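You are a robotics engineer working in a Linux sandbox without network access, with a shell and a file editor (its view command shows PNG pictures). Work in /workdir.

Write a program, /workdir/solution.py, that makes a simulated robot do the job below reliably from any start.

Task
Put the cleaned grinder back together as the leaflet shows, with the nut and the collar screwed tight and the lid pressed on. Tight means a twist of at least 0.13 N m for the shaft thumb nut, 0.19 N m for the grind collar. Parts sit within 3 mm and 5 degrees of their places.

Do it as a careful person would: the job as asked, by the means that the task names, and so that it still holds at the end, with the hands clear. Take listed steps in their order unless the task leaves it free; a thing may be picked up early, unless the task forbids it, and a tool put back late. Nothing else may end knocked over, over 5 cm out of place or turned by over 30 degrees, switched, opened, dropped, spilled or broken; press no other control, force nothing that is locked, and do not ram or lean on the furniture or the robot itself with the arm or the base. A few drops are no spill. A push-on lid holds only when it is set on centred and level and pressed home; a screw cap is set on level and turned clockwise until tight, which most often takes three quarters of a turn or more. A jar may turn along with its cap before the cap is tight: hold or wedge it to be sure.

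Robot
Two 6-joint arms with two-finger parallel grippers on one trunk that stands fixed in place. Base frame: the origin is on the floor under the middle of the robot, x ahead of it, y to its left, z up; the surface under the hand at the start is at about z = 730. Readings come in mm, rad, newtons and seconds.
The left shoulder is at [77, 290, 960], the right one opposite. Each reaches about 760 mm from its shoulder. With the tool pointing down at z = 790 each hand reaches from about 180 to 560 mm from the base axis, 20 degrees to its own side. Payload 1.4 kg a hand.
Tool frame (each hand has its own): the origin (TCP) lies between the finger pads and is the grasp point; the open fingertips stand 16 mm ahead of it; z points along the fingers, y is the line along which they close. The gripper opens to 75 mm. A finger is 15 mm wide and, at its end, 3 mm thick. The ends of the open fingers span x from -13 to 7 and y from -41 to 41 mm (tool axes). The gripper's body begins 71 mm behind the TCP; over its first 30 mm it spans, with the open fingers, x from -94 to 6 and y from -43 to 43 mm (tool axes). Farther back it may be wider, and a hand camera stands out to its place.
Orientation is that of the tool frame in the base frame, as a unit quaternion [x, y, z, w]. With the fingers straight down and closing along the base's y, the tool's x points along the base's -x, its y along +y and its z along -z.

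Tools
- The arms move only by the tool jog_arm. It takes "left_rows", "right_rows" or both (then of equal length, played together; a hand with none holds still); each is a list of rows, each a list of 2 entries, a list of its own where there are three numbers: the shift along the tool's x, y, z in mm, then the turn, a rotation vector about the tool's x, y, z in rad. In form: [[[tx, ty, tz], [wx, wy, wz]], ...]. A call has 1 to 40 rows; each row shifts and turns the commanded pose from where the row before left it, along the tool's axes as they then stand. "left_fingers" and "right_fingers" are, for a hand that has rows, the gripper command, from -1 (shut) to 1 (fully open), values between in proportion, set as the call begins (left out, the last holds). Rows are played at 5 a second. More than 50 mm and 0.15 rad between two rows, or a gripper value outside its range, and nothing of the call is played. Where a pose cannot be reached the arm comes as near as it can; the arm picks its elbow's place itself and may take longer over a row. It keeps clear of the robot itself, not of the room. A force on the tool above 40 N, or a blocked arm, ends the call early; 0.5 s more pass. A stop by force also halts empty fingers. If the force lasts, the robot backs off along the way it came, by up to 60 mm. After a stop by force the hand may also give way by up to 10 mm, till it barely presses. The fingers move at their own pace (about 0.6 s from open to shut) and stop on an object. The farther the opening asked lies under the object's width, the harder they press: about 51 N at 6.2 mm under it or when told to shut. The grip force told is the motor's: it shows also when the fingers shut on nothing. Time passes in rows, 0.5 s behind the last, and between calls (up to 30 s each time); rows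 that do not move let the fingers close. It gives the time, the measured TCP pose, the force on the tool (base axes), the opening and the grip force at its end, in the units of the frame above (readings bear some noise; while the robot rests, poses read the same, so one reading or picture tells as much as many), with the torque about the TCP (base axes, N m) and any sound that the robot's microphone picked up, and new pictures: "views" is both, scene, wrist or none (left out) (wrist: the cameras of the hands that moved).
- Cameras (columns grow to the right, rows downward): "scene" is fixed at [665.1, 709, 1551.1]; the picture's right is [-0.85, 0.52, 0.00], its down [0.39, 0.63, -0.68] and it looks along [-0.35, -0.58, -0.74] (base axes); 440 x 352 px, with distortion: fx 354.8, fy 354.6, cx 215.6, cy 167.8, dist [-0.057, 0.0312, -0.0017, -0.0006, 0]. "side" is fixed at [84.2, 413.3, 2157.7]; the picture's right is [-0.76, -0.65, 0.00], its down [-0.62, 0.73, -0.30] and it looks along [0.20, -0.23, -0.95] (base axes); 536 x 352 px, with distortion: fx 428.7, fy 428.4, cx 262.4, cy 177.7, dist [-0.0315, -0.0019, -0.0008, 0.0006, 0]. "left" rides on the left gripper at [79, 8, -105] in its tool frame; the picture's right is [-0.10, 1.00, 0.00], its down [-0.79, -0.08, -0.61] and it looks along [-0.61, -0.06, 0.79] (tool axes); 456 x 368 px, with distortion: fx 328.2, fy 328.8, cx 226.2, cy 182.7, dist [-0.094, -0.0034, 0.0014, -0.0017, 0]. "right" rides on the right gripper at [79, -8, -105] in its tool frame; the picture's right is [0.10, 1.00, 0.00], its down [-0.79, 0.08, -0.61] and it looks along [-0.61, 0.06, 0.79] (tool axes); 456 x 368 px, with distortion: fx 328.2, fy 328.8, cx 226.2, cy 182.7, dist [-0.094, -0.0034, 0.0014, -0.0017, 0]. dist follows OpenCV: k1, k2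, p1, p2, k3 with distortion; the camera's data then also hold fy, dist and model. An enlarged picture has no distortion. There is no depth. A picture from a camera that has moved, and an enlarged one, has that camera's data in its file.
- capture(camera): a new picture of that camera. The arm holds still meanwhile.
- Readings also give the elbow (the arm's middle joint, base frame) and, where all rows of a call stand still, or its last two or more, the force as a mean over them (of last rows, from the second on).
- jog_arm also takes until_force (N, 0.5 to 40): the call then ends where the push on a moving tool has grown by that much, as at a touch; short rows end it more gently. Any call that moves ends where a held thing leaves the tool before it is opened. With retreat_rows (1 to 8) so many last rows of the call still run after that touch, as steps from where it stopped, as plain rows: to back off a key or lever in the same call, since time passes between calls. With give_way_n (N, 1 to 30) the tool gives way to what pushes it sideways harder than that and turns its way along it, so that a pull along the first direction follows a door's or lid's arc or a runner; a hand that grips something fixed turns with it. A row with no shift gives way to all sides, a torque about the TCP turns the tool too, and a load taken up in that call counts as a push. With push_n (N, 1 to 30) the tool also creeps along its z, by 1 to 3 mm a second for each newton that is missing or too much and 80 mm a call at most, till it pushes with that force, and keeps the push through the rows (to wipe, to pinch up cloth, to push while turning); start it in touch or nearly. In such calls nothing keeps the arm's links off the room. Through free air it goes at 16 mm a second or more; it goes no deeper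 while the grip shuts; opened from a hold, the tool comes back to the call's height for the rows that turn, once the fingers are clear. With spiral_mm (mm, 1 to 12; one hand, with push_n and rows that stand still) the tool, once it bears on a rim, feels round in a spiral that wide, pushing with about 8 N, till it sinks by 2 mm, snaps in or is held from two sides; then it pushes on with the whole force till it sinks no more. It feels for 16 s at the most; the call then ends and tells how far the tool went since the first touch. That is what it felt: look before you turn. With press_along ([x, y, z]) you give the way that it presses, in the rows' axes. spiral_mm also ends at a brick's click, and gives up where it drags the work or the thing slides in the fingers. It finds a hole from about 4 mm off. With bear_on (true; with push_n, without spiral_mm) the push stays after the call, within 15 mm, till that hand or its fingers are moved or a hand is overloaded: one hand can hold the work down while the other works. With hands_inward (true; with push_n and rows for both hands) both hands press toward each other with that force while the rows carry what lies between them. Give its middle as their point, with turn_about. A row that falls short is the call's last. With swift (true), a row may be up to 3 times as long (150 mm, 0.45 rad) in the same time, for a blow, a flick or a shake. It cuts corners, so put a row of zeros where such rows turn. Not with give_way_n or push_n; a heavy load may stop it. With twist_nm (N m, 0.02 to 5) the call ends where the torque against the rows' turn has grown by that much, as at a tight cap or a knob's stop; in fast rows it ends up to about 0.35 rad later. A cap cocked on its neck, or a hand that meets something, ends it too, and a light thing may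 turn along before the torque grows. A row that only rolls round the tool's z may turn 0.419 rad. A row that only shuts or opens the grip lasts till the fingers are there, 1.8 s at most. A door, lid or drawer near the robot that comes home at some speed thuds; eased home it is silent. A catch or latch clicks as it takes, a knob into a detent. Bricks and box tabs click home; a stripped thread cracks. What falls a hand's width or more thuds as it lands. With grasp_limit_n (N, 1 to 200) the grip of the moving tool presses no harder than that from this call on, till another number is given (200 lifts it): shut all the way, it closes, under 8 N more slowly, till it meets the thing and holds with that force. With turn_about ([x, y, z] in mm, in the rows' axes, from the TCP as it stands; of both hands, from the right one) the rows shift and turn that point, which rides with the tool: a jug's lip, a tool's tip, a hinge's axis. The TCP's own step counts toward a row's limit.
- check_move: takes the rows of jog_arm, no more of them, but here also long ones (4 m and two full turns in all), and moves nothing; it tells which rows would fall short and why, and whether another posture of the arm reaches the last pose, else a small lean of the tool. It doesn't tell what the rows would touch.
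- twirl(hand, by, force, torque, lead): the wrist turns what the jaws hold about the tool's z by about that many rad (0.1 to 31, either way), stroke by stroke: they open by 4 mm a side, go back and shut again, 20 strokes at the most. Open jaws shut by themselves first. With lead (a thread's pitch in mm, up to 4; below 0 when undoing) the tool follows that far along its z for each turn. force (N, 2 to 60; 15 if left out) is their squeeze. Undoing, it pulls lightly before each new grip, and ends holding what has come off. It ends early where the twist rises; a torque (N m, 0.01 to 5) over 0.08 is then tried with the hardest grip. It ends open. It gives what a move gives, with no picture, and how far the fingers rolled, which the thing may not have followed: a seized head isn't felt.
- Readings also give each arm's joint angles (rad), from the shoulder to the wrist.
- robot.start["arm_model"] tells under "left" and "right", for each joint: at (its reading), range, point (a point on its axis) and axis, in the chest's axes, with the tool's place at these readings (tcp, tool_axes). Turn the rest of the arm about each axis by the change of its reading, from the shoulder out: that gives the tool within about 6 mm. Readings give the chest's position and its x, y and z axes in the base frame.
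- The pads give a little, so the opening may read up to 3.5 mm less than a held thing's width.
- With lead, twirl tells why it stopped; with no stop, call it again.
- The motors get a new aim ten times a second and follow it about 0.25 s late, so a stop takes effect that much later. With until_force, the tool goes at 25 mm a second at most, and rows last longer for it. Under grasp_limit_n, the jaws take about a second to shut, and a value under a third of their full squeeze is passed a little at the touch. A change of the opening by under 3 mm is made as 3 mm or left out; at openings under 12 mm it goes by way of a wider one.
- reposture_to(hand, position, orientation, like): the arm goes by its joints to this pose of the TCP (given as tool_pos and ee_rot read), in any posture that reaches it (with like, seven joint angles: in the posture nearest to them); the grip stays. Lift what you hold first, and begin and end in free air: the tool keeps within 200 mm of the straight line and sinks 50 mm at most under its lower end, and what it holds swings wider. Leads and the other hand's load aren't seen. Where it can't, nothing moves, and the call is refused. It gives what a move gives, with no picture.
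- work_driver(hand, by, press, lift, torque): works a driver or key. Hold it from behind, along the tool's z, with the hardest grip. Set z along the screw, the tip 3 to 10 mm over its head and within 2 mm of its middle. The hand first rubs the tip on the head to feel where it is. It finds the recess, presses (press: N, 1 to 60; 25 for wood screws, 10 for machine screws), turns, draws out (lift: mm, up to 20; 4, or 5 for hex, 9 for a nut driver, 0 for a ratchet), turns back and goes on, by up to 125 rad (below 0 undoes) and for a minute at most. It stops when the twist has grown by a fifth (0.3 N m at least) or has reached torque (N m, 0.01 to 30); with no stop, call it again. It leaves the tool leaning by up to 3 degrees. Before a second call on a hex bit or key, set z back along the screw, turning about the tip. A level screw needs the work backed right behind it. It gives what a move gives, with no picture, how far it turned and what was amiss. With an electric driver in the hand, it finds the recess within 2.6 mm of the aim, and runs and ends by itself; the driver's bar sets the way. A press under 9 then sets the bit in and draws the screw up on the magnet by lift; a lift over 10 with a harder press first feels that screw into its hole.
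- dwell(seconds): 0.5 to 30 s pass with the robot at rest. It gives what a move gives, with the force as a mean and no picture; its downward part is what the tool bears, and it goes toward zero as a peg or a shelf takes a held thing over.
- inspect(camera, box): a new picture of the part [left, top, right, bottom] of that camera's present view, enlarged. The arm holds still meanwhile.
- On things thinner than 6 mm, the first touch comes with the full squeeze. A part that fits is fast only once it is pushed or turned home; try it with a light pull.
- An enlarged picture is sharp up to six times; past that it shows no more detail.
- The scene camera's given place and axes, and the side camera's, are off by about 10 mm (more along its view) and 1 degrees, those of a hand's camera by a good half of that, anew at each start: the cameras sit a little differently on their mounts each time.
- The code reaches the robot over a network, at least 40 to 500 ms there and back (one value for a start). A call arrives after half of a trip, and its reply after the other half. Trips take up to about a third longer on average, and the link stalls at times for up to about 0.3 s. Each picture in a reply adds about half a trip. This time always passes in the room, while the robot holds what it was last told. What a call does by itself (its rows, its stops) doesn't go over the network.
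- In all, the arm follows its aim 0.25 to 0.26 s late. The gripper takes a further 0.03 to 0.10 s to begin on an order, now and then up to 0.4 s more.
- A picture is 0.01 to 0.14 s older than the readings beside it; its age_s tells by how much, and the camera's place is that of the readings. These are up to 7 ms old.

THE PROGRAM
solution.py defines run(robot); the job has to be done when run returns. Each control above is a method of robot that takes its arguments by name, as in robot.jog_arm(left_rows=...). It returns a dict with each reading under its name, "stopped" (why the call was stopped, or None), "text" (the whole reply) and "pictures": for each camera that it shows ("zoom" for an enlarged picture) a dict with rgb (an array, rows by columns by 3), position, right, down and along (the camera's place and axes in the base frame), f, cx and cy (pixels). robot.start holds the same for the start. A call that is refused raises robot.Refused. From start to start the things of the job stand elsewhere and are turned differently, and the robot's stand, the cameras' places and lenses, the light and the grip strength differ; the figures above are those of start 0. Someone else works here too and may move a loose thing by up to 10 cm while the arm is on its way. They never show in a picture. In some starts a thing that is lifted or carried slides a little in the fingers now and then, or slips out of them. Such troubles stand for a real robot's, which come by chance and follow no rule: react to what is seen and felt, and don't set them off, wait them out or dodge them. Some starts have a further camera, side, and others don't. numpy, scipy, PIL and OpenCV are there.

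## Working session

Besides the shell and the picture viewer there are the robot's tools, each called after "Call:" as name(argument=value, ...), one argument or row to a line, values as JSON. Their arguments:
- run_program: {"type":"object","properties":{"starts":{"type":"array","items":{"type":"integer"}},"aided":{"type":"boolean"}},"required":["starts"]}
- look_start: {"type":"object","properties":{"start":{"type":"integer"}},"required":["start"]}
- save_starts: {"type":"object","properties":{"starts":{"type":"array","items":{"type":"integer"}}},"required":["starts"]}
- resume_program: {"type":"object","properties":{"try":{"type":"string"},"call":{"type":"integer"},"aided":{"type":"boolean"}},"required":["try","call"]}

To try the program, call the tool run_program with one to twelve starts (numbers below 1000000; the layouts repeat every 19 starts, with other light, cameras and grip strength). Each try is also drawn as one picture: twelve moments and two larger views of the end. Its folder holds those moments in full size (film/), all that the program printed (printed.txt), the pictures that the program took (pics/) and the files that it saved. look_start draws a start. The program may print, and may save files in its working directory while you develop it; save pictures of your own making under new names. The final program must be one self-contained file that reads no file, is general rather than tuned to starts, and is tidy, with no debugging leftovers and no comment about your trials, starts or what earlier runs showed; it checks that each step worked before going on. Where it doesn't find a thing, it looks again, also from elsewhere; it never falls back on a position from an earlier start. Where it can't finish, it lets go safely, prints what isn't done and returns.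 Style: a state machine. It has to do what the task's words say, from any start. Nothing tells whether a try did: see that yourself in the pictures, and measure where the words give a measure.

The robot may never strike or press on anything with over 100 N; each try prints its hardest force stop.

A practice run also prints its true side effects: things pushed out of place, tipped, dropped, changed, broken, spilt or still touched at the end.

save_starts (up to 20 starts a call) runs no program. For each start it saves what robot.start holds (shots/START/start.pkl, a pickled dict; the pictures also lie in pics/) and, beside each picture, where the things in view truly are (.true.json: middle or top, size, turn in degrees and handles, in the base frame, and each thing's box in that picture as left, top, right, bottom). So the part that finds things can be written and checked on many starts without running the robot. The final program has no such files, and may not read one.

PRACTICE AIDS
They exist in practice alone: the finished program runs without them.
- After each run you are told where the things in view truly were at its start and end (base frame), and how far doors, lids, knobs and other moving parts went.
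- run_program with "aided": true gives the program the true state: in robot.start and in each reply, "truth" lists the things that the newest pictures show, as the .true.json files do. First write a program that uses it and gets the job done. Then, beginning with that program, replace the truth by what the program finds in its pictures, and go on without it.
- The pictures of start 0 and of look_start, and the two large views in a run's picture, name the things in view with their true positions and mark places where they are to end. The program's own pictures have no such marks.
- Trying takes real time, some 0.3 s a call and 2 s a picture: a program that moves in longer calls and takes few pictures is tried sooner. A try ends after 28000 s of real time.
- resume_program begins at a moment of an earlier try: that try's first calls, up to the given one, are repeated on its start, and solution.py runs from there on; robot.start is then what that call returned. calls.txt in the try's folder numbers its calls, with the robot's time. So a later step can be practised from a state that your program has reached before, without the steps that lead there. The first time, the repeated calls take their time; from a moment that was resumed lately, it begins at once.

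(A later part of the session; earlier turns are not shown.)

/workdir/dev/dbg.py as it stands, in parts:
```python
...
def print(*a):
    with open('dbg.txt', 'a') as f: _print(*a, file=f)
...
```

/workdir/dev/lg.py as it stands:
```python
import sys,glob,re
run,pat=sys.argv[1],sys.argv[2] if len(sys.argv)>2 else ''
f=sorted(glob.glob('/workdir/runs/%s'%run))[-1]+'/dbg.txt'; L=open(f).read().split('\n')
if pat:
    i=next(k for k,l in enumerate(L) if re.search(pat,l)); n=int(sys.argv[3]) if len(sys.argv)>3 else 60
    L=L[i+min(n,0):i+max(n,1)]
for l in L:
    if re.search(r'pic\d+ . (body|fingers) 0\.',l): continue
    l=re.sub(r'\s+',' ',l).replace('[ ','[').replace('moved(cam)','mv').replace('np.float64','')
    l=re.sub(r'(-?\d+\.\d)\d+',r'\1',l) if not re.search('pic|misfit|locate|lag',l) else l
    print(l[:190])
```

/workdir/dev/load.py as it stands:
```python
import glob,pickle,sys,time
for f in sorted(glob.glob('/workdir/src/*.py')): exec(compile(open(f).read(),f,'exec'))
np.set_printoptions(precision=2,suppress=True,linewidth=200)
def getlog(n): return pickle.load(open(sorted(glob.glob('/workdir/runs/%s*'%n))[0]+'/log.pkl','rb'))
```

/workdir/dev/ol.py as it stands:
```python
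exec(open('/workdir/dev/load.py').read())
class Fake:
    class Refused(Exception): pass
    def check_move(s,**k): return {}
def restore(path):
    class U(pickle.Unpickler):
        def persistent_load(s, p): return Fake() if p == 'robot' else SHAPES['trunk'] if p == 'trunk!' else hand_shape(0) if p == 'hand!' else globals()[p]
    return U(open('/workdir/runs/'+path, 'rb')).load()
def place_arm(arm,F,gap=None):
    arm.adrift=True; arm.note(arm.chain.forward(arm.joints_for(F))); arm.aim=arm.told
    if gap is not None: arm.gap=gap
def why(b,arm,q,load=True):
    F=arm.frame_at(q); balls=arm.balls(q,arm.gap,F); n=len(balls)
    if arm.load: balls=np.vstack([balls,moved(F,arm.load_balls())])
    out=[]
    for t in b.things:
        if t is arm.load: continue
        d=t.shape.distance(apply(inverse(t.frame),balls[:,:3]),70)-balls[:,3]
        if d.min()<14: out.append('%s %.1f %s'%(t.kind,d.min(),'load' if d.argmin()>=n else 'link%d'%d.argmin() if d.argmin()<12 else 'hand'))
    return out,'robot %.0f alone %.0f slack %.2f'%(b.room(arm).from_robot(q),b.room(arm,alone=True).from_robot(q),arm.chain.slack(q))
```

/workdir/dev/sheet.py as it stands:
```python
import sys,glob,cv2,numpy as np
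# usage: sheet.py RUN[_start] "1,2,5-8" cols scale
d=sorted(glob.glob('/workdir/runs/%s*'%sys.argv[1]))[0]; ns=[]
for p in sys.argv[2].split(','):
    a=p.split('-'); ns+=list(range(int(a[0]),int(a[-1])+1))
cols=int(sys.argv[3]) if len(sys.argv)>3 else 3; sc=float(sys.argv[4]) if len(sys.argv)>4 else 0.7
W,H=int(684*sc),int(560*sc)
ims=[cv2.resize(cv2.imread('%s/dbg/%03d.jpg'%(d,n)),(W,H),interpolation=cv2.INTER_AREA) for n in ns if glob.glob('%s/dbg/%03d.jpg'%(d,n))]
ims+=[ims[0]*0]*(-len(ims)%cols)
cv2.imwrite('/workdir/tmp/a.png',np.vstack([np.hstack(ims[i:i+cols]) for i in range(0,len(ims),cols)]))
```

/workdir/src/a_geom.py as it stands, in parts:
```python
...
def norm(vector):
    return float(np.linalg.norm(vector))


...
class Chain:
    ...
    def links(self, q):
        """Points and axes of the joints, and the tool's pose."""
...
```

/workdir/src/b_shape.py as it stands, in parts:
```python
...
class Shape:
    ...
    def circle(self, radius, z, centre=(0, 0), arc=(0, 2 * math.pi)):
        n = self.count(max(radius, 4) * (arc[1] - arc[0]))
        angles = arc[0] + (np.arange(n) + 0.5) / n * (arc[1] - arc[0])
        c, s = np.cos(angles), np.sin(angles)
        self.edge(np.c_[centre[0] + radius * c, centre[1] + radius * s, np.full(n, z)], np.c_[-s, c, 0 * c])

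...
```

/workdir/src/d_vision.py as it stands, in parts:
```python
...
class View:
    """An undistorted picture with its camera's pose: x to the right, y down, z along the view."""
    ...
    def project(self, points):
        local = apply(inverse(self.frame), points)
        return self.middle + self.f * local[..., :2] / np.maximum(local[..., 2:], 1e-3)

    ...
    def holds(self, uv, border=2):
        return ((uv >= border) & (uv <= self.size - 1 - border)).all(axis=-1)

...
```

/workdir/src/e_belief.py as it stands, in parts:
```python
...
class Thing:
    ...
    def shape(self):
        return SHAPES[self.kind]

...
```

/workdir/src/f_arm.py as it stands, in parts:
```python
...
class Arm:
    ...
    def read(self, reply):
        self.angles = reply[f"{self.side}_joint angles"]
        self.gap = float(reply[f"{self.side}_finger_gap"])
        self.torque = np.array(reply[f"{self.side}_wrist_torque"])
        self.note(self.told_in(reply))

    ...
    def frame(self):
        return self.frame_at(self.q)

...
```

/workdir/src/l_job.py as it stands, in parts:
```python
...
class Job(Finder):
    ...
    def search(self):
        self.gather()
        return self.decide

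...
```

```bash
cd /workdir; export OMP_NUM_THREADS=1; grep -i -B3 -A6 "press" runs/025_start7/dbg.txt | cut -c1-220 | head -50; grep -n -i -B3 -A8 "press" dev/e_asm.py; cat > /tmp/wr.py <<'E'
exec(open('/workdir/dev/ol.py').read())
for run in ('040_start2','040_start4','040_start5','040_start7'):
    W=pickle.load(open('/workdir/runs/%s/wrench.pkl'%run,'rb')); b=restore(run+'/cp_01.pkl')
    for arm in b.arms:
        X=[];Y=[];F=[]
        for side,aim,q,f,t in W:
            if side!=arm.side or aim is None: continue
            p,ax,tool=arm.chain.links(q)
            tau=(np.cross(tool[:3,3]-p,f)*ax).sum(1)/1000+ax@t
            X.append(aim-q);Y.append(tau);F.append(f)
        X,Y,F=map(np.array,(X,Y,F))
        print(run,arm.side,len(X),'F mean',F.mean(0),'sd',F.std(0),'slope',np.array([np.polyfit(X[:,j],Y[:,j],1)[0] for j in range(6)]),'r',np.array([np.corrcoef(X[:,j],Y[:,j])[0,1] for j in range(6)]), 'sd tau',Y.std(0),'sd dq',1000*X.std(0))
E
python3 /tmp/wr.py
```

```text
start yaw -139.2 pad [ 0.36 -0.04 16.25] lagturn [-0.11 -0.22  0.2 ] lagpos [-1.8   0.36  0.81] T [ 0.04  0.05 -0.05] gap 17.6 None
pressed yaw -139.2 pad [ 0.32 -1.18 15.34] lagturn [ 0.08 -0.02 -0.08] lagpos [ 0.16 -1.4  -7.13] T [-0.04  0.02 -0.02] gap 17.6 None
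turned yaw -178.7 pad [ 0.29 -1.49 13.22] lagturn [ 0.39  0.15 -0.65] lagpos [ 0.37 -1.64 -3.88] T [0.07 0.12 0.04] gap 17.6 None
     []
   grip (26,) -> 25.6
open yaw -179.2 pad [-0.52 -1.43 12.02] lagturn [ 0.39  0.21 -0.17] lagpos [-0.43 -1.54 -2.68] T [0.03 0.03 0.07] gap 25.6 None
   pic1 l body 0.68/1049 moved(cam) [-0.9  0.6  0.5] err [-0.   1.2 -0. ] tilt 0.0/0
   pic1 l nut 0.73/140 moved(cam) [-1.4  1.9 -0.3] err [0.7 1.4 0.1] tilt 0.8/0
44-    if 'lid' not in b.T:
45-        b.travel(b.arms[1], b.arms[1].home); b.snap(b.arms[1]); b.T.update(from_truth(b, [t for t in DBG['truth'] if 'lid' in t['name']]))
46-    RECIPES['lid'].seat = (0, 0, true_z(b, 'bellows') + 31); do(b, b.T['lid'][0], True)
47:    DBG['text'] = True; r = b.press(b.T['lid'][0], 26); say(r['left_contact_force'], r['right_contact_force'], true_z(b, 'lid'))
48-def work(robot):
49-    b = setup(robot); L, R = b.arms; T = b.T
50-    x, y = [t for t in robot.start['truth'] if 'body' in t['name']][0]['centre'][:2]
51-    full = survey_pics(b)
52-    b.T.update(from_truth(b, [t for t in full if t['name'] in [NAMES[k] for k in NAMES if k not in T]]))
53-    b.park(R); b.visit(L, b.body, (300, 380)); b.park(L); b.visit(R, b.body, (300, 380))
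54-    def among(*ps): return any(abs(x - a) + abs(y - c) < 6 for a, c in ps)
55-    if among((488, 5), (567, -31)): shaft(b)
040_start2 left 396 F mean [-0.16 -0.13  0.15] sd [1.2  1.14 0.94] slope [ -8.09 -16.27 -14.28   1.61  -8.22  -5.46] r [-0.09 -0.26 -0.19  0.03 -0.49 -0.55] sd tau [0.26 0.4  0.49 0.35 0.12 0.07] sd dq [2.84 6.48 6.64 6.99 7.14 7.39]
040_start2 right 305 F mean [-0.06 -0.09  0.12] sd [1.26 1.24 0.93] slope [-23.1  -15.09 -30.04  -3.45  -5.57  -5.99] r [-0.25 -0.27 -0.36 -0.07 -0.26 -0.73] sd tau [0.26 0.39 0.54 0.36 0.1  0.08] sd dq [2.88 6.99 6.45 7.34 4.65 9.75]
040_start4 left 310 F mean [0.03 0.01 0.07] sd [1.54 0.95 0.84] slope [-21.71  -5.32 -33.73  -0.61   3.08  -1.56] r [-0.26 -0.09 -0.44 -0.01  0.11 -0.14] sd tau [0.26 0.47 0.58 0.41 0.09 0.03] sd dq [3.09 7.67 7.62 9.33 3.31 3.03]
040_start4 right 564 F mean [-0.23 -0.11  0.13] sd [1.76 1.01 1.01] slope [-27.74   6.41 -24.65   6.81   2.35 -10.65] r [-0.25  0.1  -0.42  0.17  0.14 -0.84] sd tau [0.32 0.48 0.58 0.42 0.13 0.12] sd dq [ 2.91  7.82  9.92 10.53  7.33  9.2 ]
040_start5 left 727 F mean [-0.16  0.14  0.19] sd [1.54 0.98 0.96] slope [-18.81  -7.34 -17.95   1.42  -2.7   -8.41] r [-0.18 -0.12 -0.32  0.03 -0.18 -0.74] sd tau [0.32 0.49 0.57 0.4  0.11 0.1 ] sd dq [ 3.05  7.8  10.33  9.66  7.74  8.95]
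040_start5 right 176 F mean [ 0.11  0.07 -0.01] sd [1.21 0.8  0.73] slope [ -4.34   5.16 -13.08   6.86  -0.11  -1.3 ] r [-0.1   0.13 -0.36  0.21 -0.01 -0.16] sd tau [0.25 0.31 0.43 0.31 0.09 0.03] sd dq [ 5.62  8.08 11.97  9.54  4.37  3.96]
040_start7 left 305 F mean [0.05 0.02 0.02] sd [1.02 0.95 0.89] slope [-16.86 -10.56 -24.12   2.83  -4.9   -0.99] r [-0.23 -0.22 -0.37  0.06 -0.25 -0.11] sd tau [0.25 0.33 0.45 0.29 0.11 0.04] sd dq [3.32 6.96 6.94 6.3  5.61 4.18]
040_start7 right 382 F mean [ 0.19 -0.03  0.09] sd [1.05 1.08 0.67] slope [ -6.77   3.41 -31.22   6.11  -2.07  -4.78] r [-0.1   0.07 -0.38  0.09 -0.06 -0.61] sd tau [0.23 0.27 0.43 0.32 0.1  0.07] sd dq [3.44 5.18 5.35 4.63 2.98 9.55]
```

```bash
cd /workdir; export OMP_NUM_THREADS=1; python3 dev/lg.py 040_start7 '== fetch guard' 22 | cut -c1-160; cat > /tmp/tr.py <<'E'
exec(open('/workdir/dev/ol.py').read())
b=restore('040_start7/search.pkl'); print(len(b.views), [t.kind for t in b.missing])
ims=[]
for v in b.views:
    c=np.array([182,-314,750.]); 
    if (c-v.eye)@v.frame[:3,2]>50 and v.holds(v.project(c)[None],30)[0]:
        im=np.ascontiguousarray((255*(v.rgb[...,::-1]/255.)**0.6).astype(np.uint8))
        for x,z,col in ((156,850,(0,255,0)),(156,730,(255,0,0))):
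            P=np.array([(x,y,z) for y in range(-425,426,10)],float); P=P[(P-v.eye)@v.frame[:3,2]>30]
            for u in v.project(P): cv2.circle(im,tuple(u.astype(int)),2,col,-1)
        cv2.circle(im,tuple(v.project(c).astype(int)),5,(0,0,255),1)
        print(v.eye); ims.append(cv2.resize(im[::-1,::-1],None,fx=0.6,fy=0.6))
ims=ims[:6]; ims+= [ims[0]*0]*(6-len(ims))
cv2.imwrite('/workdir/tmp/a.png',np.vstack([np.hstack(ims[:3]),np.hstack(ims[3:])]))
E
python3 /tmp/tr.py
```

```text
== fetch guard [c740 t1137 r1637]
 objection right row 1, 2, 3 (row 1: the arm would meet the robot's body; short by 44.0 mm and 0.2 rad; another posture of the arm reac
 objection right row 1, 2, 3 (row 1: the arm would meet the robot's body; short by 44.0 mm and 0.1 rad; another posture of the arm reac
 objection right row 1 (row 1: the arm would meet the robot's body; short by 17.0 mm and 0.0 rad; another posture of the arm reaches the
 objection right row 1 (row 1: the arm would meet the robot's body; short by 14.0 mm and 0.0 rad; another posture of the arm reaches the
 objection right row 1 (row 1: the arm would meet the robot's body; short by 13.0 mm and 0.0 rad; another posture of the arm reaches th
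 objection right row 1, 2 (row 1: the arm would meet the robot's body; short by 5.0 mm and 0.0 rad; another posture of the arm reaches 
 objection right row 1, 2, 3 (row 1: the arm would meet the robot's body; short by 5.0 mm and 0.0 rad; another posture of the arm reach
 objection right row 1, 2, 3 (row 1: the arm would meet the robot's body; short by 44.0 mm and 0.2 rad; another posture of the arm reac
 objection right row 1, 2, 3 (row 1: the arm would meet the robot's body; short by 44.0 mm and 0.1 rad; another posture of the arm reac
 objection right row 1, 2 (row 1: the arm would meet the robot's body; short by 20.0 mm and 0.0 rad; another posture of the arm reaches 
 plan_grasp 0.8s ('right', 2.6, 12.4, 26.4, 'pitch 25/25', 'pad [0. 0. 22.]')
 pic140 r guard 0.56/529 mv [-0.7 0. -0.7] err [-1.2 1.2 1.1] tilt 0.2/0
 objection right row 1, 2, 3 (row 1: the arm would meet the robot's body; short by 2.0 mm and 0.2 rad; another posture of the arm reach
 objection right row 1, 2, 3 (row 1: the arm would meet the robot's body; short by 2.0 mm and 0.1 rad; another posture of the arm reach
 objection right row 1 (row 1: the arm would meet the robot's body; short by 1.0 mm and 0.1 rad; another posture of the arm reaches the
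 objection right row 1 (row 1: the arm would meet the robot's body; short by 1.0 mm and 0.0 rad; another posture of the arm reaches the 
 plan_grasp 0.3s ('right', 2.2, 12.4, 26.4, 'pitch 20/20', 'pad [0. 0. 22.]')
 grip ((26.4),) -> 26.0 read-aim [-0.7 1.1 0.7]
 settle miss [0.6 -0.9 -0.8] bias [0. 0. 0.]
 pic141 r guard FAIL mv [0. 0. 0.] err [-1.2 1.2 1.1] tilt 0.2/0
! guard: the guard is not where it was [c762 t1149 r1646]
12 ['body', 'carrier', 'hopper', 'guard', 'collar', 'bellows', 'cup', 'lid', 'ring', 'chute', 'sweeper', 'cone', 'nut', 'spacer', 'spring', 'spring', 'spring']
[ 354.18  409.11 1075.95]
[ 312.83  211.04 1074.14]
```

View /workdir/tmp/a.png

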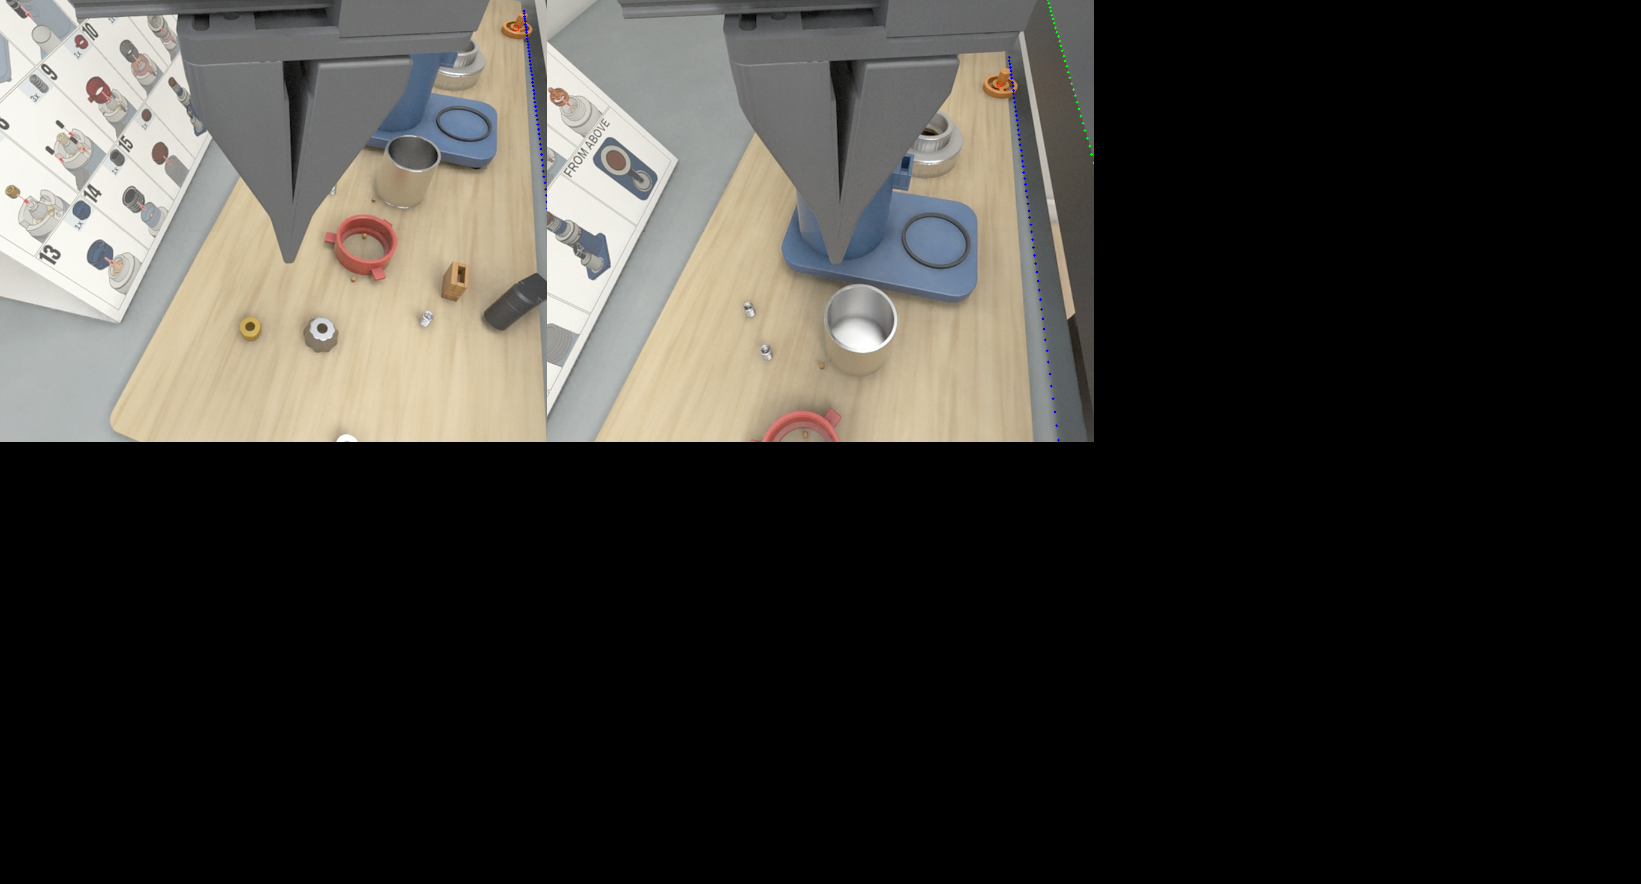

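```bash
cd /workdir; export OMP_NUM_THREADS=1; ls runs/040_start7/*.pkl | tr '\n' ' '; cat > /tmp/tr.py <<'E'
exec(open('/workdir/dev/ol.py').read())
L=getlog('040_start7')
def view_of(e):
    p=dict(e['pic']); p['rgb']=cv2.imdecode(p['jpg'],1); return View(p)
V=[view_of(e) for e in L if e['n'] in (140,141)]
b=restore('040_start7/sb_03.pkl'); print(len(b.views), [t.kind for t in b.missing])
ims=[]
c=np.array([182,-314,750.])
for v in V+[v for v in b.views if norm(v.eye-c)<380]:
    if (c-v.eye)@v.frame[:3,2]>50 and v.holds(v.project(c)[None],30)[0]:
        im=np.ascontiguousarray((255*(v.rgb[...,::-1]/255.)**0.5).astype(np.uint8))
        im=cv2.resize(im,(640,516)); k=640/v.rgb.shape[1]
        for x,z,col in ((156,850,(0,255,0)),(156,730,(255,0,0))):
            P=np.array([(x,y,z) for y in range(-425,426,5)],float); P=P[(P-v.eye)@v.frame[:3,2]>30]
            for u in v.project(P): cv2.circle(im,tuple((k*u).astype(int)),1,col,-1)
        cv2.circle(im,tuple((k*v.project(c)).astype(int)),5,(0,0,255),1)
        print(v.eye); ims.append(im[::-1,::-1])
ims=ims[:6]; ims+= [ims[0]*0]*(6-len(ims))
cv2.imwrite('/workdir/tmp/a.png',np.vstack([np.hstack(ims[:3]),np.hstack(ims[3:])]))
E
python3 /tmp/tr.py
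```

```text
runs/040_start7/cp_00.pkl runs/040_start7/cp_01.pkl runs/040_start7/cp_02.pkl runs/040_start7/cp_03.pkl runs/040_start7/cp_04.pkl runs/040_start7/cp_05.pkl runs/040_start7/cp_06.pkl runs/040_start7/cp_07.pkl runs/040_start7/cp_08.pkl runs/040_start7/cp_09.pkl runs/040_start7/cp_10.pkl runs/040_start7/cp_11.pkl runs/040_start7/cp_12.pkl runs/040_start7/log.pkl runs/040_start7/sb_01.pkl runs/040_start7/sb_02.pkl runs/040_start7/sb_03.pkl runs/040_start7/sb_04.pkl runs/040_start7/sb_05.pkl runs/040_start7/sb_06.pkl runs/040_start7/sb_07.pkl runs/040_start7/sb_08.pkl runs/040_start7/sb_09.pkl runs/040_start7/sb_10.pkl runs/040_start7/sb_11.pkl runs/040_start7/sb_12.pkl runs/040_start7/sb_13.pkl runs/040_start7/sb_14.pkl runs/040_start7/sb_15.pkl runs/040_start7/sb_16.pkl runs/040_start7/sb_17.pkl runs/040_start7/search.pkl runs/040_start7/wrench.pkl 0 []
[ 154.36 -321.03  950.28]
[ 141.36 -321.58  923.6 ]
```

View /workdir/tmp/a.png

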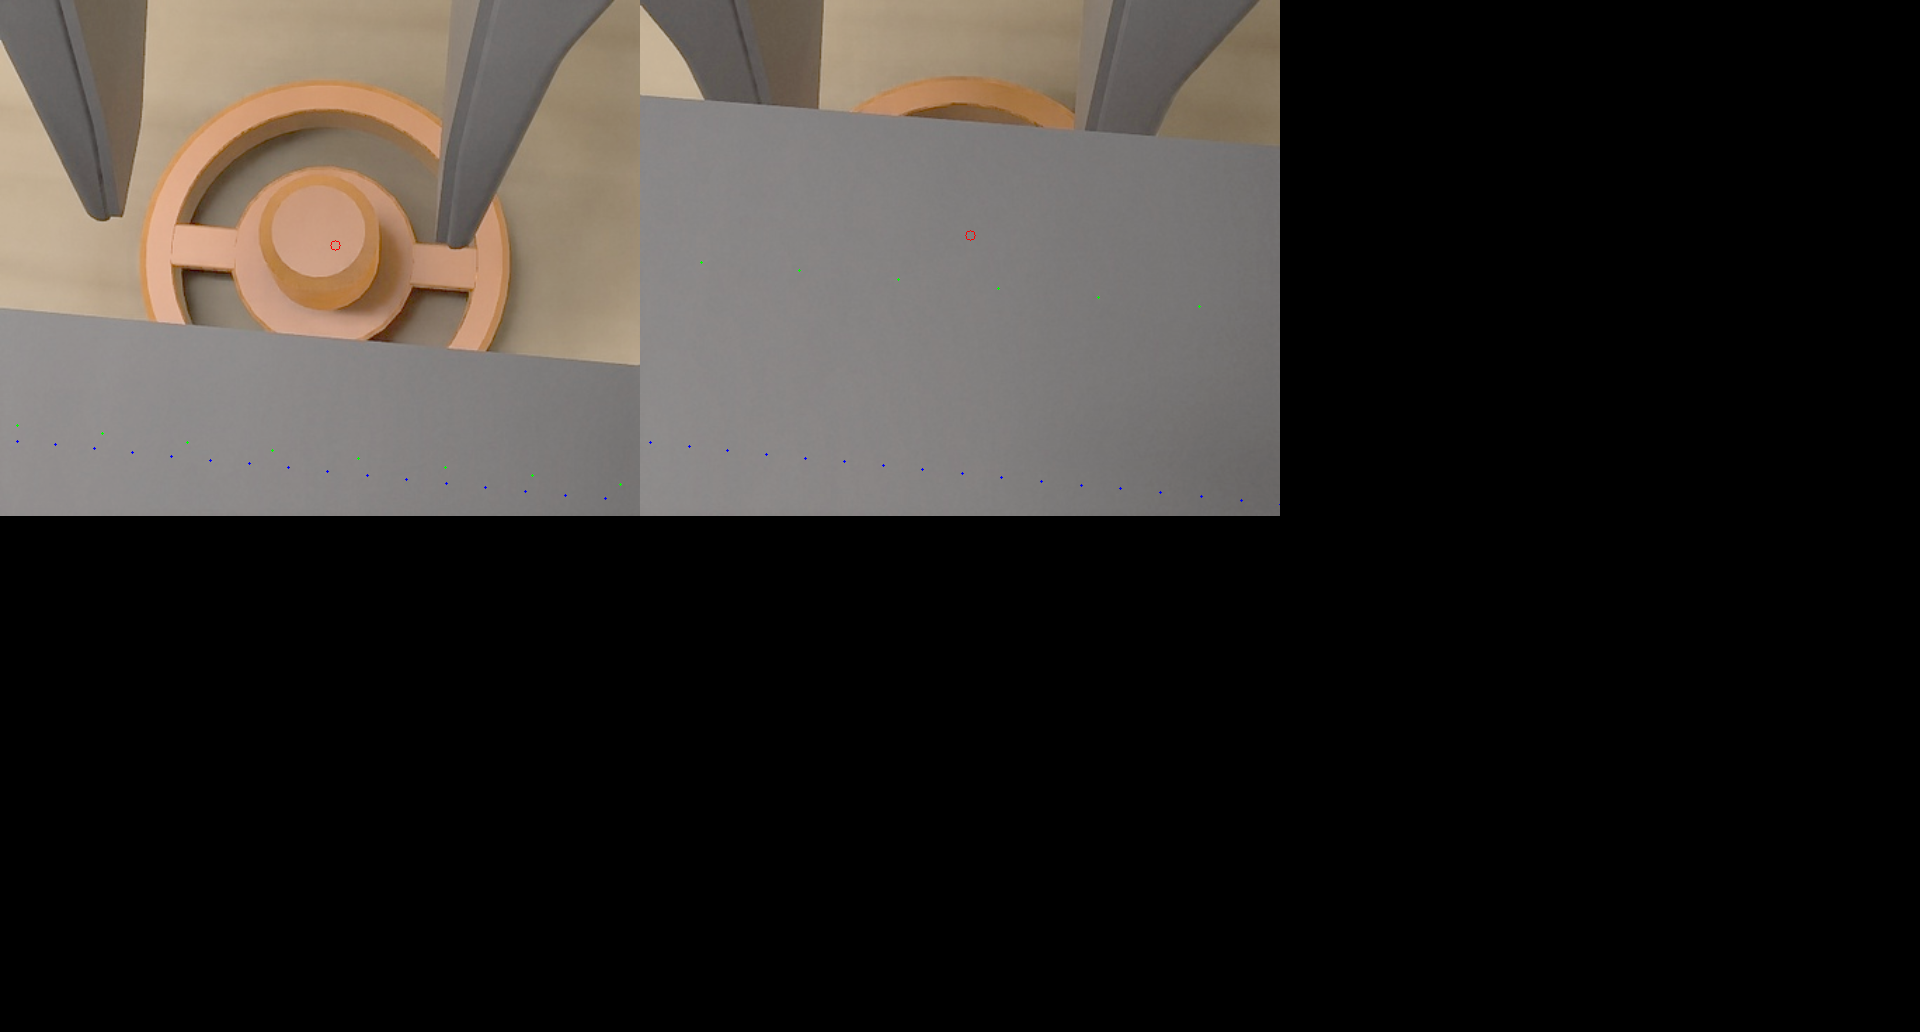

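```bash
cd /workdir; python3 dev/lg.py 040_start2 '== fetch spring' 330 | grep -v "locate\|glide\|^ File\|^ *raise\|^ *self\.\|^ *\^" | cut -c1-150 | head -210
```

```text
== fetch spring [c432 t734 r1040]
 plan_grasp 2.0s ('left', 2.3, 9.0, 23.0, 'pitch 35/35', 'pad [2.3 -0.6 15.2]')
 pic74 l spring FAIL mv [0. 0. 0.] err [-47. 46.1 -0. ] tilt 0.1/0
! spring: the spring is not where it was [c434 t739 r1045]
 ~~~~~~~~~^^^^^^^^^^^^^^^^^^^^^
 ~~~~~~~~~~~~~^^^^^^^^^^^

SETBACK 1 call 434
Setback: the spring is not where it was.
== recover spring [c434 t739 r1045]
== search spring [c436 t742 r1046]
 peer [425. 240. 748.] left [c441 t744 r1049]
 peer [465. 195. 747.] left [c446 t751 r1055]
== fetch spring [c446 t751 r1057]
 plan_grasp 2.1s ('left', 2.6, 9.0, 23.0, 'pitch 35/35', 'pad [1.7 -1.7 15.2]')
 pic75 l spring 0.50/99 mv [-0.8 0. 0. ] err [-0.1 -1.9 0.1] tilt 0.1/0
 plan_grasp 0.1s ('left', 2.7, 9.0, 23.0, 'pitch 35/35', 'pad [1.7 -1.7 15.2]')
 pic76 l spring 0.61/98 mv [0.2 0.2 -0.4] err [-0.1 -1.8 0.2] tilt 0.2/0
 plan_grasp 0.0s ('left', 2.7, 9.0, 23.0, 'pitch 35/35', 'pad [1.7 -1.7 15.2]')
 grip (np.int64(23),) -> 23.0 read-aim [0.5 -0.4 3.4]
 grip (np.int64(23),) -> 23.0 read-aim [-0.3 -0.3 2.2]
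 settle miss [0.6 0.4 -0.5] bias [-0.3 -0.1 -1.7 ]
 pic77 l spring 0.59/98 mv [-0.2 0.4 0.3] err [-0.1 -1.9 0.2] tilt 0.1/0
 grip (np.int64(14),) -> 14.0 read-aim [-0.2 0.8 2.1 ]
 grip (np.int64(14),) -> 14.0 read-aim [0.2 1.6 1.8]
 settle miss [-0.1 -1.1 0.0] bias [-0.1 -0.6 -1.9]
 grip (0, 20) -> 8.3 read-aim [0.1 1.4 1.8]
== seat spring [c461 t776 r1071]
 pic78 l spring 0.61/58 mv [-0.3 0.2 -0.2] err [1.1 -2.6 0.5] tilt 4.1/4
 pic79 l spring 0.61/60 mv [0.1 -0.1 0.7] err [1.9 -2.6 0.3] tilt 3.7/4
 pic80 l spring 0.78/40 mv [-0. -0.1 0.2] err [1.6 -2.6 -0.2] tilt 3.8/4
 pic81 r spring FAIL mv [0. 0. 0.] err [1.2 -2.7 -0.2] tilt 3.8/4
 offset [-0.5 -0.5 11.2] tilt 0.1
 advance miss [0.5 0.6 -0.9]
 offset [-0.6 -0.6 6.7] tilt 0.3
 advance miss [0.5 0.6 -1.6]
 offset [-0.5 -0.6 6.3] tilt 0.3
 pic82 l spring 0.78/39 mv [-0.2 0.2 0.3] err [1.5 -3.8 0.3] tilt 6.6/4
 pic83 r spring FAIL mv [0. 0. 0.] err [1.5 -3.8 0.3] tilt 6.6/4
 offset [0.8 -1.6 5.9] tilt 3.0
 grip (14.3,) -> 14.3 read-aim [-0.7 0. 0.5]
== check spring [c478 t801 r1103]
 pic84 r spring 0.85/23 mv [-0.2 0.1 0.2] err [-1. -1.6 0.4] tilt 3.4/4
 confirm True
 offset [-0.0 0.0 0.1] tilt 2.3
 misfit 0.23 true [([17.5, 30.3, 130.7], 4)]
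 misfit 0.23 true [([17.5, 30.3, 130.7], 4)]
The spring is in its place.
== choose None [c479 t801 r1104]
CHECKPOINT 7 call 479
== fetch spring [c479 t801 r1104]
 plan_grasp 1.6s ('right', 2.5, 9.0, 23.0, 'pitch 35/35', 'pad [1.7 1.7 15.2]')
 pic85 r spring 0.63/98 mv [-1.7 -0.8 0.9] err [0.6 -2.4 -0.2] tilt 0.1/0
 plan_grasp 0.0s ('right', 2.5, 9.0, 23.0, 'pitch 35/35', 'pad [1.7 1.7 15.2]')
 grip (np.int64(23),) -> 22.6 read-aim [0.4 -0.4 2.3]
 grip (np.int64(23),) -> 22.6 read-aim [1.1 0.0 2.0]
 settle miss [-0.8 -0.2 -0.9] bias [-0.3 0.2 -1.1]
 pic86 r spring 0.65/98 mv [0.4 -0. -0.5] err [0.5 -2.4 -0.2] tilt 0.1/0
 grip (np.int64(14),) -> 13.7 read-aim [1.4 0.7 5.7]
 grip (np.int64(14),) -> 13.7 read-aim [1.0 -0.4 2.5]
 settle miss [-0.3 0.8 0.8] bias [-1. -0.1 -3.4]
 grip (0, 20) -> 9.0 read-aim [0.8 -0.2 2.2]
== seat spring [c493 t826 r1119]
 pic87 r spring 0.73/66 mv [0.3 0.9 -0.2] err [-0.4 -3.2 0.9] tilt 2.9/4
 pic88 r spring 0.75/68 mv [-0. 0. 0.3] err [-1. -1.8 1.6] tilt 3.7/3
 pic89 r spring 0.72/52 mv [0. 0. -0.2] err [-0.8 -1.5 1.3] tilt 4.0/3
 pic90 l spring 0.77/24 mv [0.7 0.1 0.1] err [-0.4 -1.8 1.4] tilt 4.3/3
 offset [0.5 0.7 13.3] tilt 0.1
 advance miss [-0.4 0.0 -2. ]
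 offset [0.4 0.3 7.6] tilt 0.0
 wiggle miss [-0.4 0.4 -0.7]
 offset [0.6 0.0 7.3] tilt 0.1
 wiggle miss [0.0 0.3 1.1]
 offset [0.1 -0.3 5.2] tilt 0.1
 advance miss [0.5 -0.0 -0.6]
 offset [-0.3 -0.4 5.2] tilt 0.1
 pic91 r spring 0.81/52 mv [-0. 0.1 0.1] err [-0.5 -2.4 1.7] tilt 4.6/4
 pic92 l spring FAIL mv [0. 0. 0.] err [-0.5 -2.5 1.7] tilt 4.6/4
 offset [-0.2 -0.7 5.2] tilt 1.4
 grip (15.0,) -> 15.0 read-aim [0.7 0.3 0.3]
== check spring [c524 t890 r1226]
 pic93 l spring 0.68/51 mv [-0.1 -3.8 0.7] err [-0.2 -2.4 -3.4] tilt 3.5/4
 confirm True
 offset [-0.2 0.0 -3.8] tilt 2.7
 misfit 1.29 true [([17.7, 30.4, 129.7], 4), ([17.7, -29.8, 130.8], 4)]
 pic94 l spring 0.71/39 mv [0.3 -1.1 -0. ] err [-0.1 -2. -4.5] tilt 4.5/4
 pic95 r spring 0.70/44 mv [-0.2 0.1 -0.2] err [0.1 -2.2 -4.3] tilt 4.1/4
 confirm True
 offset [-0.8 0.1 -4.7] tilt 7.1
 misfit 1.59 true [([17.7, 30.4, 129.7], 4), ([17.7, -29.8, 130.8], 4)]
! spring: the spring is not in its place [c531 t900 r1233]

SETBACK 2 call 531
Setback: the spring is not in its place.
== recover spring [c531 t900 r1233]
== fetch spring [c533 t903 r1235]
 plan_grasp 4.8s ('right', 3.9, 9.0, 23.0, 'pitch 33/35', 'pad [1.7 1.7 15.2]')
 plan_grasp 0.1s ('right', 3.9, 9.0, 23.0, 'pitch 33/35', 'pad [1.7 1.7 15.2]')
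 grip (np.int64(23),) -> 23.4 read-aim [0.7 -0.0 2.1]
 grip (np.int64(23),) -> 23.4 read-aim [0.8 -0.2 1.3]
 settle miss [-0.6 0.4 -0.2] bias [-0.3 0.0 -1.0]
 [540 jog_arm] stopped in row 1 (right hand): the held thing left the tool; the commanded pose is now the measured one STOP:stopped in row 1 (right ha
 grip (np.int64(14),) -> 13.7 read-aim [0. 0. 0.]
 grip (np.int64(14),) -> 14.8 read-aim [2.7 -0.1 4.1]
 grip (np.int64(14),) -> 15.7 read-aim [2.7 -0.7 3.7]
 settle miss [-0.7 0.9 -0.4] bias [-1.9 -0.1 -3.3]
 grip (0, 20) -> 13.7 read-aim [4.3 0.0 4.5]
! spring: the fingers missed the spring [c545 t926 r1264]
 ~~~~~~~~~^^^^^^^^^^^^^^^^^^^^^

SETBACK 3 call 545
Setback: the fingers missed the spring.
== recover spring [c545 t926 r1264]
 grip (19.1,) -> 19.1 read-aim [4.2 1.9 4.9]
== check spring [c549 t932 r1275]
 pic96 l spring 0.64/49 mv [-0. -0. 0.] err [0.1 -3.2 -3.3] tilt 4.4/4
 confirm True
 offset [-0.8 0.1 -4.7] tilt 7.2
 misfit 1.59 true [([17.7, 30.4, 129.7], 4), ([18.1, -30.8, 129.8], 4)]
 pic97 l spring 0.67/52 mv [-0.2 0.1 -0.2] err [-0. -3.1 -3.2] tilt 6.7/4
 pic98 r spring 0.75/70 mv [0.8 2.7 0.5] err [-0.2 -0.9 -1.6] tilt 5.7/4
 confirm True
 offset [-1.8 2.6 -2.9] tilt 6.8
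 misfit 1.14 true [([17.7, 30.4, 129.7], 4), ([18.1, -30.8, 129.8], 4)]
! spring: the spring is not in its place [c556 t945 r1284]

SETBACK 4 call 556
Setback: the spring is not in its place.
== recover spring [c556 t945 r1284]
== fetch spring [c558 t948 r1286]
 plan_grasp 5.3s ('left', 4.1, 9.0, 23.0, 'pitch 38/35', 'pad [1.7 1.7 15.2]')
 pic99 l spring 0.63/32 mv [-0.7 -2.4 -0.9] err [-0.4 -1. -1.7] tilt 4.9/4
 plan_grasp 0.1s ('left', 4.0, 9.0, 23.0, 'pitch 37/35', 'pad [1.7 1.7 15.2]')
 grip (np.int64(23),) -> 22.6 read-aim [0.3 -0. 3.3]
 grip (np.int64(23),) -> 22.6 read-aim [-0.2 -0.2 0.6]
 settle miss [0.2 0.1 0.8] bias [0.2 0.3 -1.3]
 grip (np.int64(14),) -> 13.7 read-aim [0.3 -2.3 2.1]
 grip (np.int64(14),) -> 13.7 read-aim [0.8 -3.4 2.1]
 settle miss [-0.5 2.3 -0.2] bias [0.0 1.4 -1.6]
 grip (0, 20) -> 12.3 read-aim [1.2 -3.1 2.4]
! spring: the fingers missed the spring [c570 t974 r1311]
 ~~~~~~~~~^^^^^^^^^^^^^^^^^^^^^

SETBACK 5 call 570
Setback: the fingers missed the spring.
== recover spring [c570 t974 r1311]
 grip (18.3,) -> 18.3 read-aim [0.5 -2.0 1.5]
== check spring [c574 t979 r1319]
 pic100 l spring FAIL mv [0. 0. 0.] err [-0.3 -0. -1.7] tilt 4.9/4
 pic101 l spring FAIL mv [0. 0. 0.] err [-0.3 -0.1 -1.7] tilt 4.9/4
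 pic102 r spring 0.74/63 mv [0.7 0.9 -1.2] err [-1.3 -0.6 -0.5] tilt 7.5/4
 confirm True
 offset [-2.8 0.4 -1.7] tilt 11.2
 misfit 1.13 true [([17.6, 30.4, 129.7], 4), ([17.8, -29.8, 129.8], 4)]
 pic103 l spring 0.73/62 mv [0.3 0.1 -0.2] err [-1. -0.4 -0.3] tilt 1.0/4
 pic104 r spring 0.65/40 mv [-0.1 -0.4 0. ] err [-0.9 -0.6 -0.6] tilt 0.4/4
 confirm True
 offset [-2.0 0.5 -1.9] tilt 3.3
 misfit 0.75 true [([17.6, 30.4, 129.7], 4), ([17.8, -29.8, 129.8], 4)]
The spring is in its place.
== choose None [c584 t996 r1332]
CHECKPOINT 8 call 584
== fetch spring [c584 t996 r1332]
 plan_grasp 0.8s ('right', 2.6, 9.0, 23.0, 'pitch 40/40', 'pad [1.1 1.9 15.4]')
 pic105 r spring 0.67/98 mv [-0.1 -1.4 -0.3] err [1.8 -1.7 -0.3] tilt 0.3/0
 plan_grasp 0.0s ('right', 2.6, 9.0, 23.0, 'pitch 40/40', 'pad [1.1 1.9 15.4]')
 grip (np.int64(23),) -> 23.1 read-aim [-0.9 0.8 2.7]
 grip (np.int64(23),) -> 23.1 read-aim [0. 0.6 3.8]
 grip (np.int64(23),) -> 23.1 read-aim [-0.7 0.4 1.4]
 settle miss [1. -0.4 1.0] bias [-0.0 -0.1 -2.5]
 pic106 r spring 0.63/98 mv [0.8 -0. 0.1] err [1.6 -1.6 -0.3] tilt 0.3/0
 grip (np.int64(14),) -> 14.0 read-aim [-0.3 0.1 3.0]
 settle miss [-0.3 0.6 -0.4] bias [-0.0 -0.1 -2.5]
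 grip (0, 20) -> 8.5 read-aim [-1.2 0.8 2.9]
== seat spring [c598 t1019 r1348]
 pic107 r spring 0.67/70 mv [0.3 0.4 -0.7] err [-0. -1.9 1.2] tilt 3.7/3
 pic108 r spring 0.67/71 mv [0. 0. -0.2] err [-0.1 -1.9 0.7] tilt 3.6/4
 pic109 r spring 0.73/56 mv [-0.1 0. -0. ] err [0. -2. 0.9] tilt 4.0/4
 pic110 l spring 0.64/18 mv [0.2 1. 0.8] err [0.1 -3.2 1.3] tilt 4.2/4
 offset [-0.0 -0.6 12.3] tilt 0.2
 advance miss [-0.3 0.0 -1.9]
 offset [0.4 -0.1 7.6] tilt 0.4
 wiggle miss [1.3 -1.4 1.1]
 offset [-0.5 2.0 5.6] tilt 0.1
 advance miss [0.3 -0.1 -0.6]
 offset [-0.2 0.3 5.2] tilt 0.2
 pic111 r spring 0.83/41 mv [-0.2 -0.1 0.1] err [-0.4 -3.4 1. ] tilt 4.2/4
 pic112 l spring 0.74/13 mv [-0.1 -1. -0.9] err [-0.5 -2.2 0.5] tilt 3.9/4
 offset [0.1 0.5 4.7] tilt 1.6
 grip (14.5,) -> 14.4 read-aim [0.2 1.0 0.3]
== check spring [c616 t1050 r1412]
 pic113 l spring 0.70/43 mv [0.4 0.3 -0.5] err [0.4 -2.5 1.2] tilt 4.8/4
 pic114 r spring 0.79/48 mv [0.7 -0.6 -0.2] err [-0.2 -2.9 0.7] tilt 3.9/4
 confirm True
 offset [-0.2 -0.0 -0.1] tilt 0.2
 misfit 0.10 true [([17.9, 29.4, 129.7], 4), ([-34.3, 0.3, 130.4], 4), ([17.8, -29.8, 129.8], 4)]
 misfit 0.10 true [([17.9, 29.4, 129.7], 4), ([-34.3, 0.3, 130.4], 4), ([17.8, -29.8, 129.8], 4)]
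The spring is in its place.
== choose None [c618 t1050 r1413]
CHECKPOINT 9 call 618
== fetch carrier [c618 t1050 r1413]
 plan_grasp 0.0s ('left', 0.6, 58.0, 72.0, 'pitch 15/15', 'pad [0. 0. 20.]')
 pic115 l carrier 0.65/991 mv [1.4 -0.4 -0.6] err [-6.4 2.2 -0.7] tilt 0.1/0
 plan_grasp 0.0s ('left', 0.6, 58.0, 72.0, 'pitch 15/15', 'pad [0. 0. 20.]')
 grip (np.int64(72),) -> 71.8 read-aim [-0.1 -0.7 1.3]
 settle miss [0.1 0.3 -1.3] bias [0. 0. 0.]
 grip (np.int64(63),) -> 62.8 read-aim [0.6 -0.9 3.0]
 grip (np.int64(63),) -> 62.8 read-aim [1.5 -0.6 3.3 ]
 settle miss [-1.3 0.1 -1.7] bias [-0.3 0.4 -1.4]
 grip (0, 200) -> 55.5 read-aim [1.6 -0.6 3.3 ]
```

```bash
cd /workdir; python3 dev/sheet.py 040_start2 "84,91,93,94,95,98,113,114" 4 0.6; python3 dev/lg.py 040_start0 '== fetch spring' 420 | grep -v "locate\|glide\|^ File\|^ *raise\|^ *self\.\|^ *\^\|~~~\|grip (np\|^$" | cut -c1-150 | head -130
```

```text
== fetch spring [c457 t740 r1113]
 plan_grasp 1.4s ('left', 2.4, 9.0, 23.0, 'pitch 35/35', 'pad [2.4 0. 15.2]')
 plan_grasp 0.0s ('left', 2.4, 9.0, 23.0, 'pitch 35/35', 'pad [2.4 0. 15.2]')
 settle miss [-0.6 0.3 -0.6] bias [-0.3 0.8 -0.8]
 settle miss [0.2 0.2 -1.0] bias [-0.3 0.8 -0.8]
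 grip (0, 20) -> 8.4 read-aim [0.4 -1.0 2.0]
== seat spring [c466 t754 r1121]
 pic81 l spring 0.62/65 mv [-1.4 0.5 0.6] err [-1. 4.9 0.8] tilt 2.0/1
 pic82 l spring 0.68/51 mv [0.6 -0.5 6. ] err [2.6 -0.5 -1.1] tilt 1.0/1
 pic83 r spring FAIL mv [0. 0. 0.] err [2.5 -0.4 -1.2] tilt 1.0/1
 pic84 l spring 0.68/54 mv [0.1 -0.1 1.6] err [2.7 -0.9 -0.9] tilt 1.1/1
 pic85 r spring FAIL mv [0. 0. 0.] err [2.8 -0.9 -0.9] tilt 1.1/1
 offset [1.2 -0.4 12.3] tilt 0.3
 advance miss [-0.8 0.5 -1.8 ]
 offset [1.1 0.0 7.5] tilt 0.4
 wiggle miss [-2.0 -0.6 0.7]
 offset [1.5 1.7 5.9] tilt 0.5
 advance miss [-1.8 -0.3 -1.6 ]
 offset [1.5 1.3 6.3] tilt 0.7
 pic86 l spring 0.74/36 mv [1.3 -0.1 0.1] err [4. -0.4 -1.6] tilt 3.4/2
 pic87 r spring FAIL mv [0. 0. 0.] err [4. -0.5 -1.6] tilt 3.4/2
 offset [3.7 0.2 7.0] tilt 3.7
 pic88 l spring 0.64/53 mv [0. -0. 0.1] err [3.9 -0.6 -1.8] tilt 0.4/2
 pic89 r spring FAIL mv [0. 0. 0.] err [3.9 -0.6 -1.8] tilt 0.4/2
 offset [-0.2 -0.8 11.9] tilt 0.0
 advance miss [-1.1 0.7 -1.7]
 offset [1.5 0.1 7.4] tilt 0.2
 wiggle miss [-1.7 -0.3 -0.0]
 offset [1.5 1.6 6.5] tilt 0.7
 advance miss [-1.8 0.1 -1.2]
 offset [1.9 1.2 6.0] tilt 0.8
 pic90 l spring 0.71/30 mv [-0.5 0.6 -0.1] err [3.8 -0.3 -1. ] tilt 1.9/3
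 pic91 r spring FAIL mv [0. 0. 0.] err [3.8 -0.3 -1. ] tilt 1.9/3
 offset [3.2 -1.6 7.6] tilt 1.8
 pic92 l spring 0.66/49 mv [-0.1 -0. 0. ] err [4. -1.5 -1.1] tilt 1.5/2
 pic93 r spring FAIL mv [0. 0. 0.] err [4. -1.5 -1.1] tilt 1.5/2
 offset [1.4 -0.1 12.1] tilt 0.3
 advance miss [-0.9 1.4 -1.9]
 offset [1.8 -0.7 7.7] tilt 0.6
 wiggle miss [2.3 2.6 0.4]
 offset [-0.2 -3.4 6.3] tilt 0.1
 advance miss [2.2 2.6 -1.7]
 offset [-0.0 -3.5 6.3] tilt 0.1
 pic94 l spring 0.78/29 mv [0.6 -2.7 0.2] err [4.3 0.9 -3.5] tilt 2.6/3
 pic95 r spring FAIL mv [0. 0. 0.] err [4.3 0.9 -3.5] tilt 2.6/3
 offset [0.5 -5.5 5.1] tilt 2.6
 pic96 l spring 0.60/43 mv [-0. 0.1 0.5] err [4. -0.4 -3.1] tilt 2.3/5
 pic97 r spring FAIL mv [0. 0. 0.] err [4. -0.4 -3.1] tilt 2.3/5
 offset [1.6 -0.6 11.6] tilt 2.4
 advance miss [-0.3 -1.3 0.6]
 offset [0.7 0.8 5.6] tilt 2.5
 advance miss [-0.3 -1.3 -0.5]
 offset [0.7 0.8 5.7] tilt 2.5
 pic98 l spring 0.79/17 mv [-0.3 -0. -0. ] err [3.9 -0.8 -3.6] tilt 2.2/5
 pic99 r spring FAIL mv [0. 0. 0.] err [3.9 -0.8 -3.6] tilt 2.2/5
 offset [1.9 -0.9 7.0] tilt 2.4
 [524 jog_arm] heard: thud 
 grip (14.4,) -> 14.4 read-aim [0.6 2.1 1.2]
== check spring [c525 t847 r1258]
 pic100 l spring FAIL mv [0. 0. 0.] err [-4.8 -40.1 132.3] tilt 0.3/90
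 pic101 l spring FAIL mv [0. 0. 0.] err [-4.6 -40.4 132.3] tilt 0.2/90
 pic102 r spring FAIL mv [0. 0. 0.] err [-4.5 -40.4 132.3] tilt 0.2/90
 confirm False
! spring: the spring is not where it was [c531 t854 r1265]
SETBACK 1 call 531
Setback: the spring is not where it was.
== recover spring [c531 t854 r1265]
== search spring [c533 t857 r1266]
 peer [480. 110. 748.] left [c538 t859 r1269]
== fetch spring [c538 t859 r1271]
 plan_grasp 2.6s None
 plan_grasp 15.9s None
! spring: the spring is not where it was [c538 t859 r1290]
SETBACK 2 call 538
Setback: the spring is not where it was.
== recover spring [c538 t859 r1290]
== search spring [c540 t884 r1301]
 peer [480. 115. 748.] left [c545 t885 r1304]
 peer [475. 80. 747.] left [c550 t892 r1312]
 peer [380. 200. 748.] left [c555 t898 r1319]
== fetch spring [c555 t898 r1320]
 plan_grasp 2.3s None
 plan_grasp 15.1s None
! spring: the spring is not where it was [c555 t898 r1338]
SETBACK 3 call 555
Setback: the spring is not where it was.
== recover spring [c555 t898 r1338]
== search spring [c557 t921 r1349]
 peer [480. 115. 748.] left [c562 t923 r1353]
 peer [480. 80. 747.] left [c567 t930 r1360]
 peer [380. 195. 748.] left [c572 t936 r1366]
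 peer [480. -80. 748.] right [c577 t942 r1374]
 peer [615. 35. 748.] left [c582 t950 r1383]
 peer [635. 180. 748.] left [c587 t956 r1390]
 peer [265. 120. 748.] left [c592 t962 r1397]
 peer [535. 205. 748.] left [c597 t967 r1403]
 peer [635. 90. 748.] left [c602 t972 r1408]
 peer [230. -85. 737.] right [c608 t978 r1414]
== fetch spring [c608 t978 r1416]
 plan_grasp 3.7s None
 plan_grasp 18.1s None
! spring: the spring is not where it was [c608 t978 r1438]
SETBACK 4 call 608
Setback: the spring is not where it was.
== recover spring [c608 t978 r1438]
== search spring [c610 t1005 r1451]
 peer [275. -70. 748.] right [c616 t1007 r1457]
 peer [230. 50. 737.] left [c621 t1012 r1463]
 peer [290. -220. 748.] right [c626 t1017 r1469]
 peer [410. -95. 748.] right [c631 t1022 r1474]
 peer [610. -140. 737.] right [c636 t1027 r1481]
 peer [610. -140. 737.] right [c641 t1033 r1488]
 peer [365. -505. 748.] right [c646 t1040 r1495]
 peer [580. -420. 737.] right [c651 t1046 r1503]
 peer [230. 330. 737.] left [c657 t1053 r1511]
 peer [720. 545. 748.] left [c663 t1059 r1518]
 peer [425. 545. 748.] left [c668 t1064 r1523]
 peer [745. -540. 748.] right [c674 t1070 r1529]
 peer [535. 120. 748.] left [c679 t1076 r1536]
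 peer [325. -175. 748.] right [c684 t1082 r1543]
! spring: not found: spring [c684 t1082 r1543]
SETBACK 5 call 684
Setback: not found: spring.
== recover spring [c684 t1082 r1543]
== search spring [c686 t1086 r1545]
 peer [380. -75. 748.] right [c691 t1090 r1551]
 peer [275. -295. 748.] right [c697 t1097 r1559]
 peer [270. 550. 748.] left [c702 t1104 r1565]
 peer [230. 630. 737.] left [c707 t1109 r1571]
 peer [625. 105. 748.] left [c712 t1115 r1577]
```

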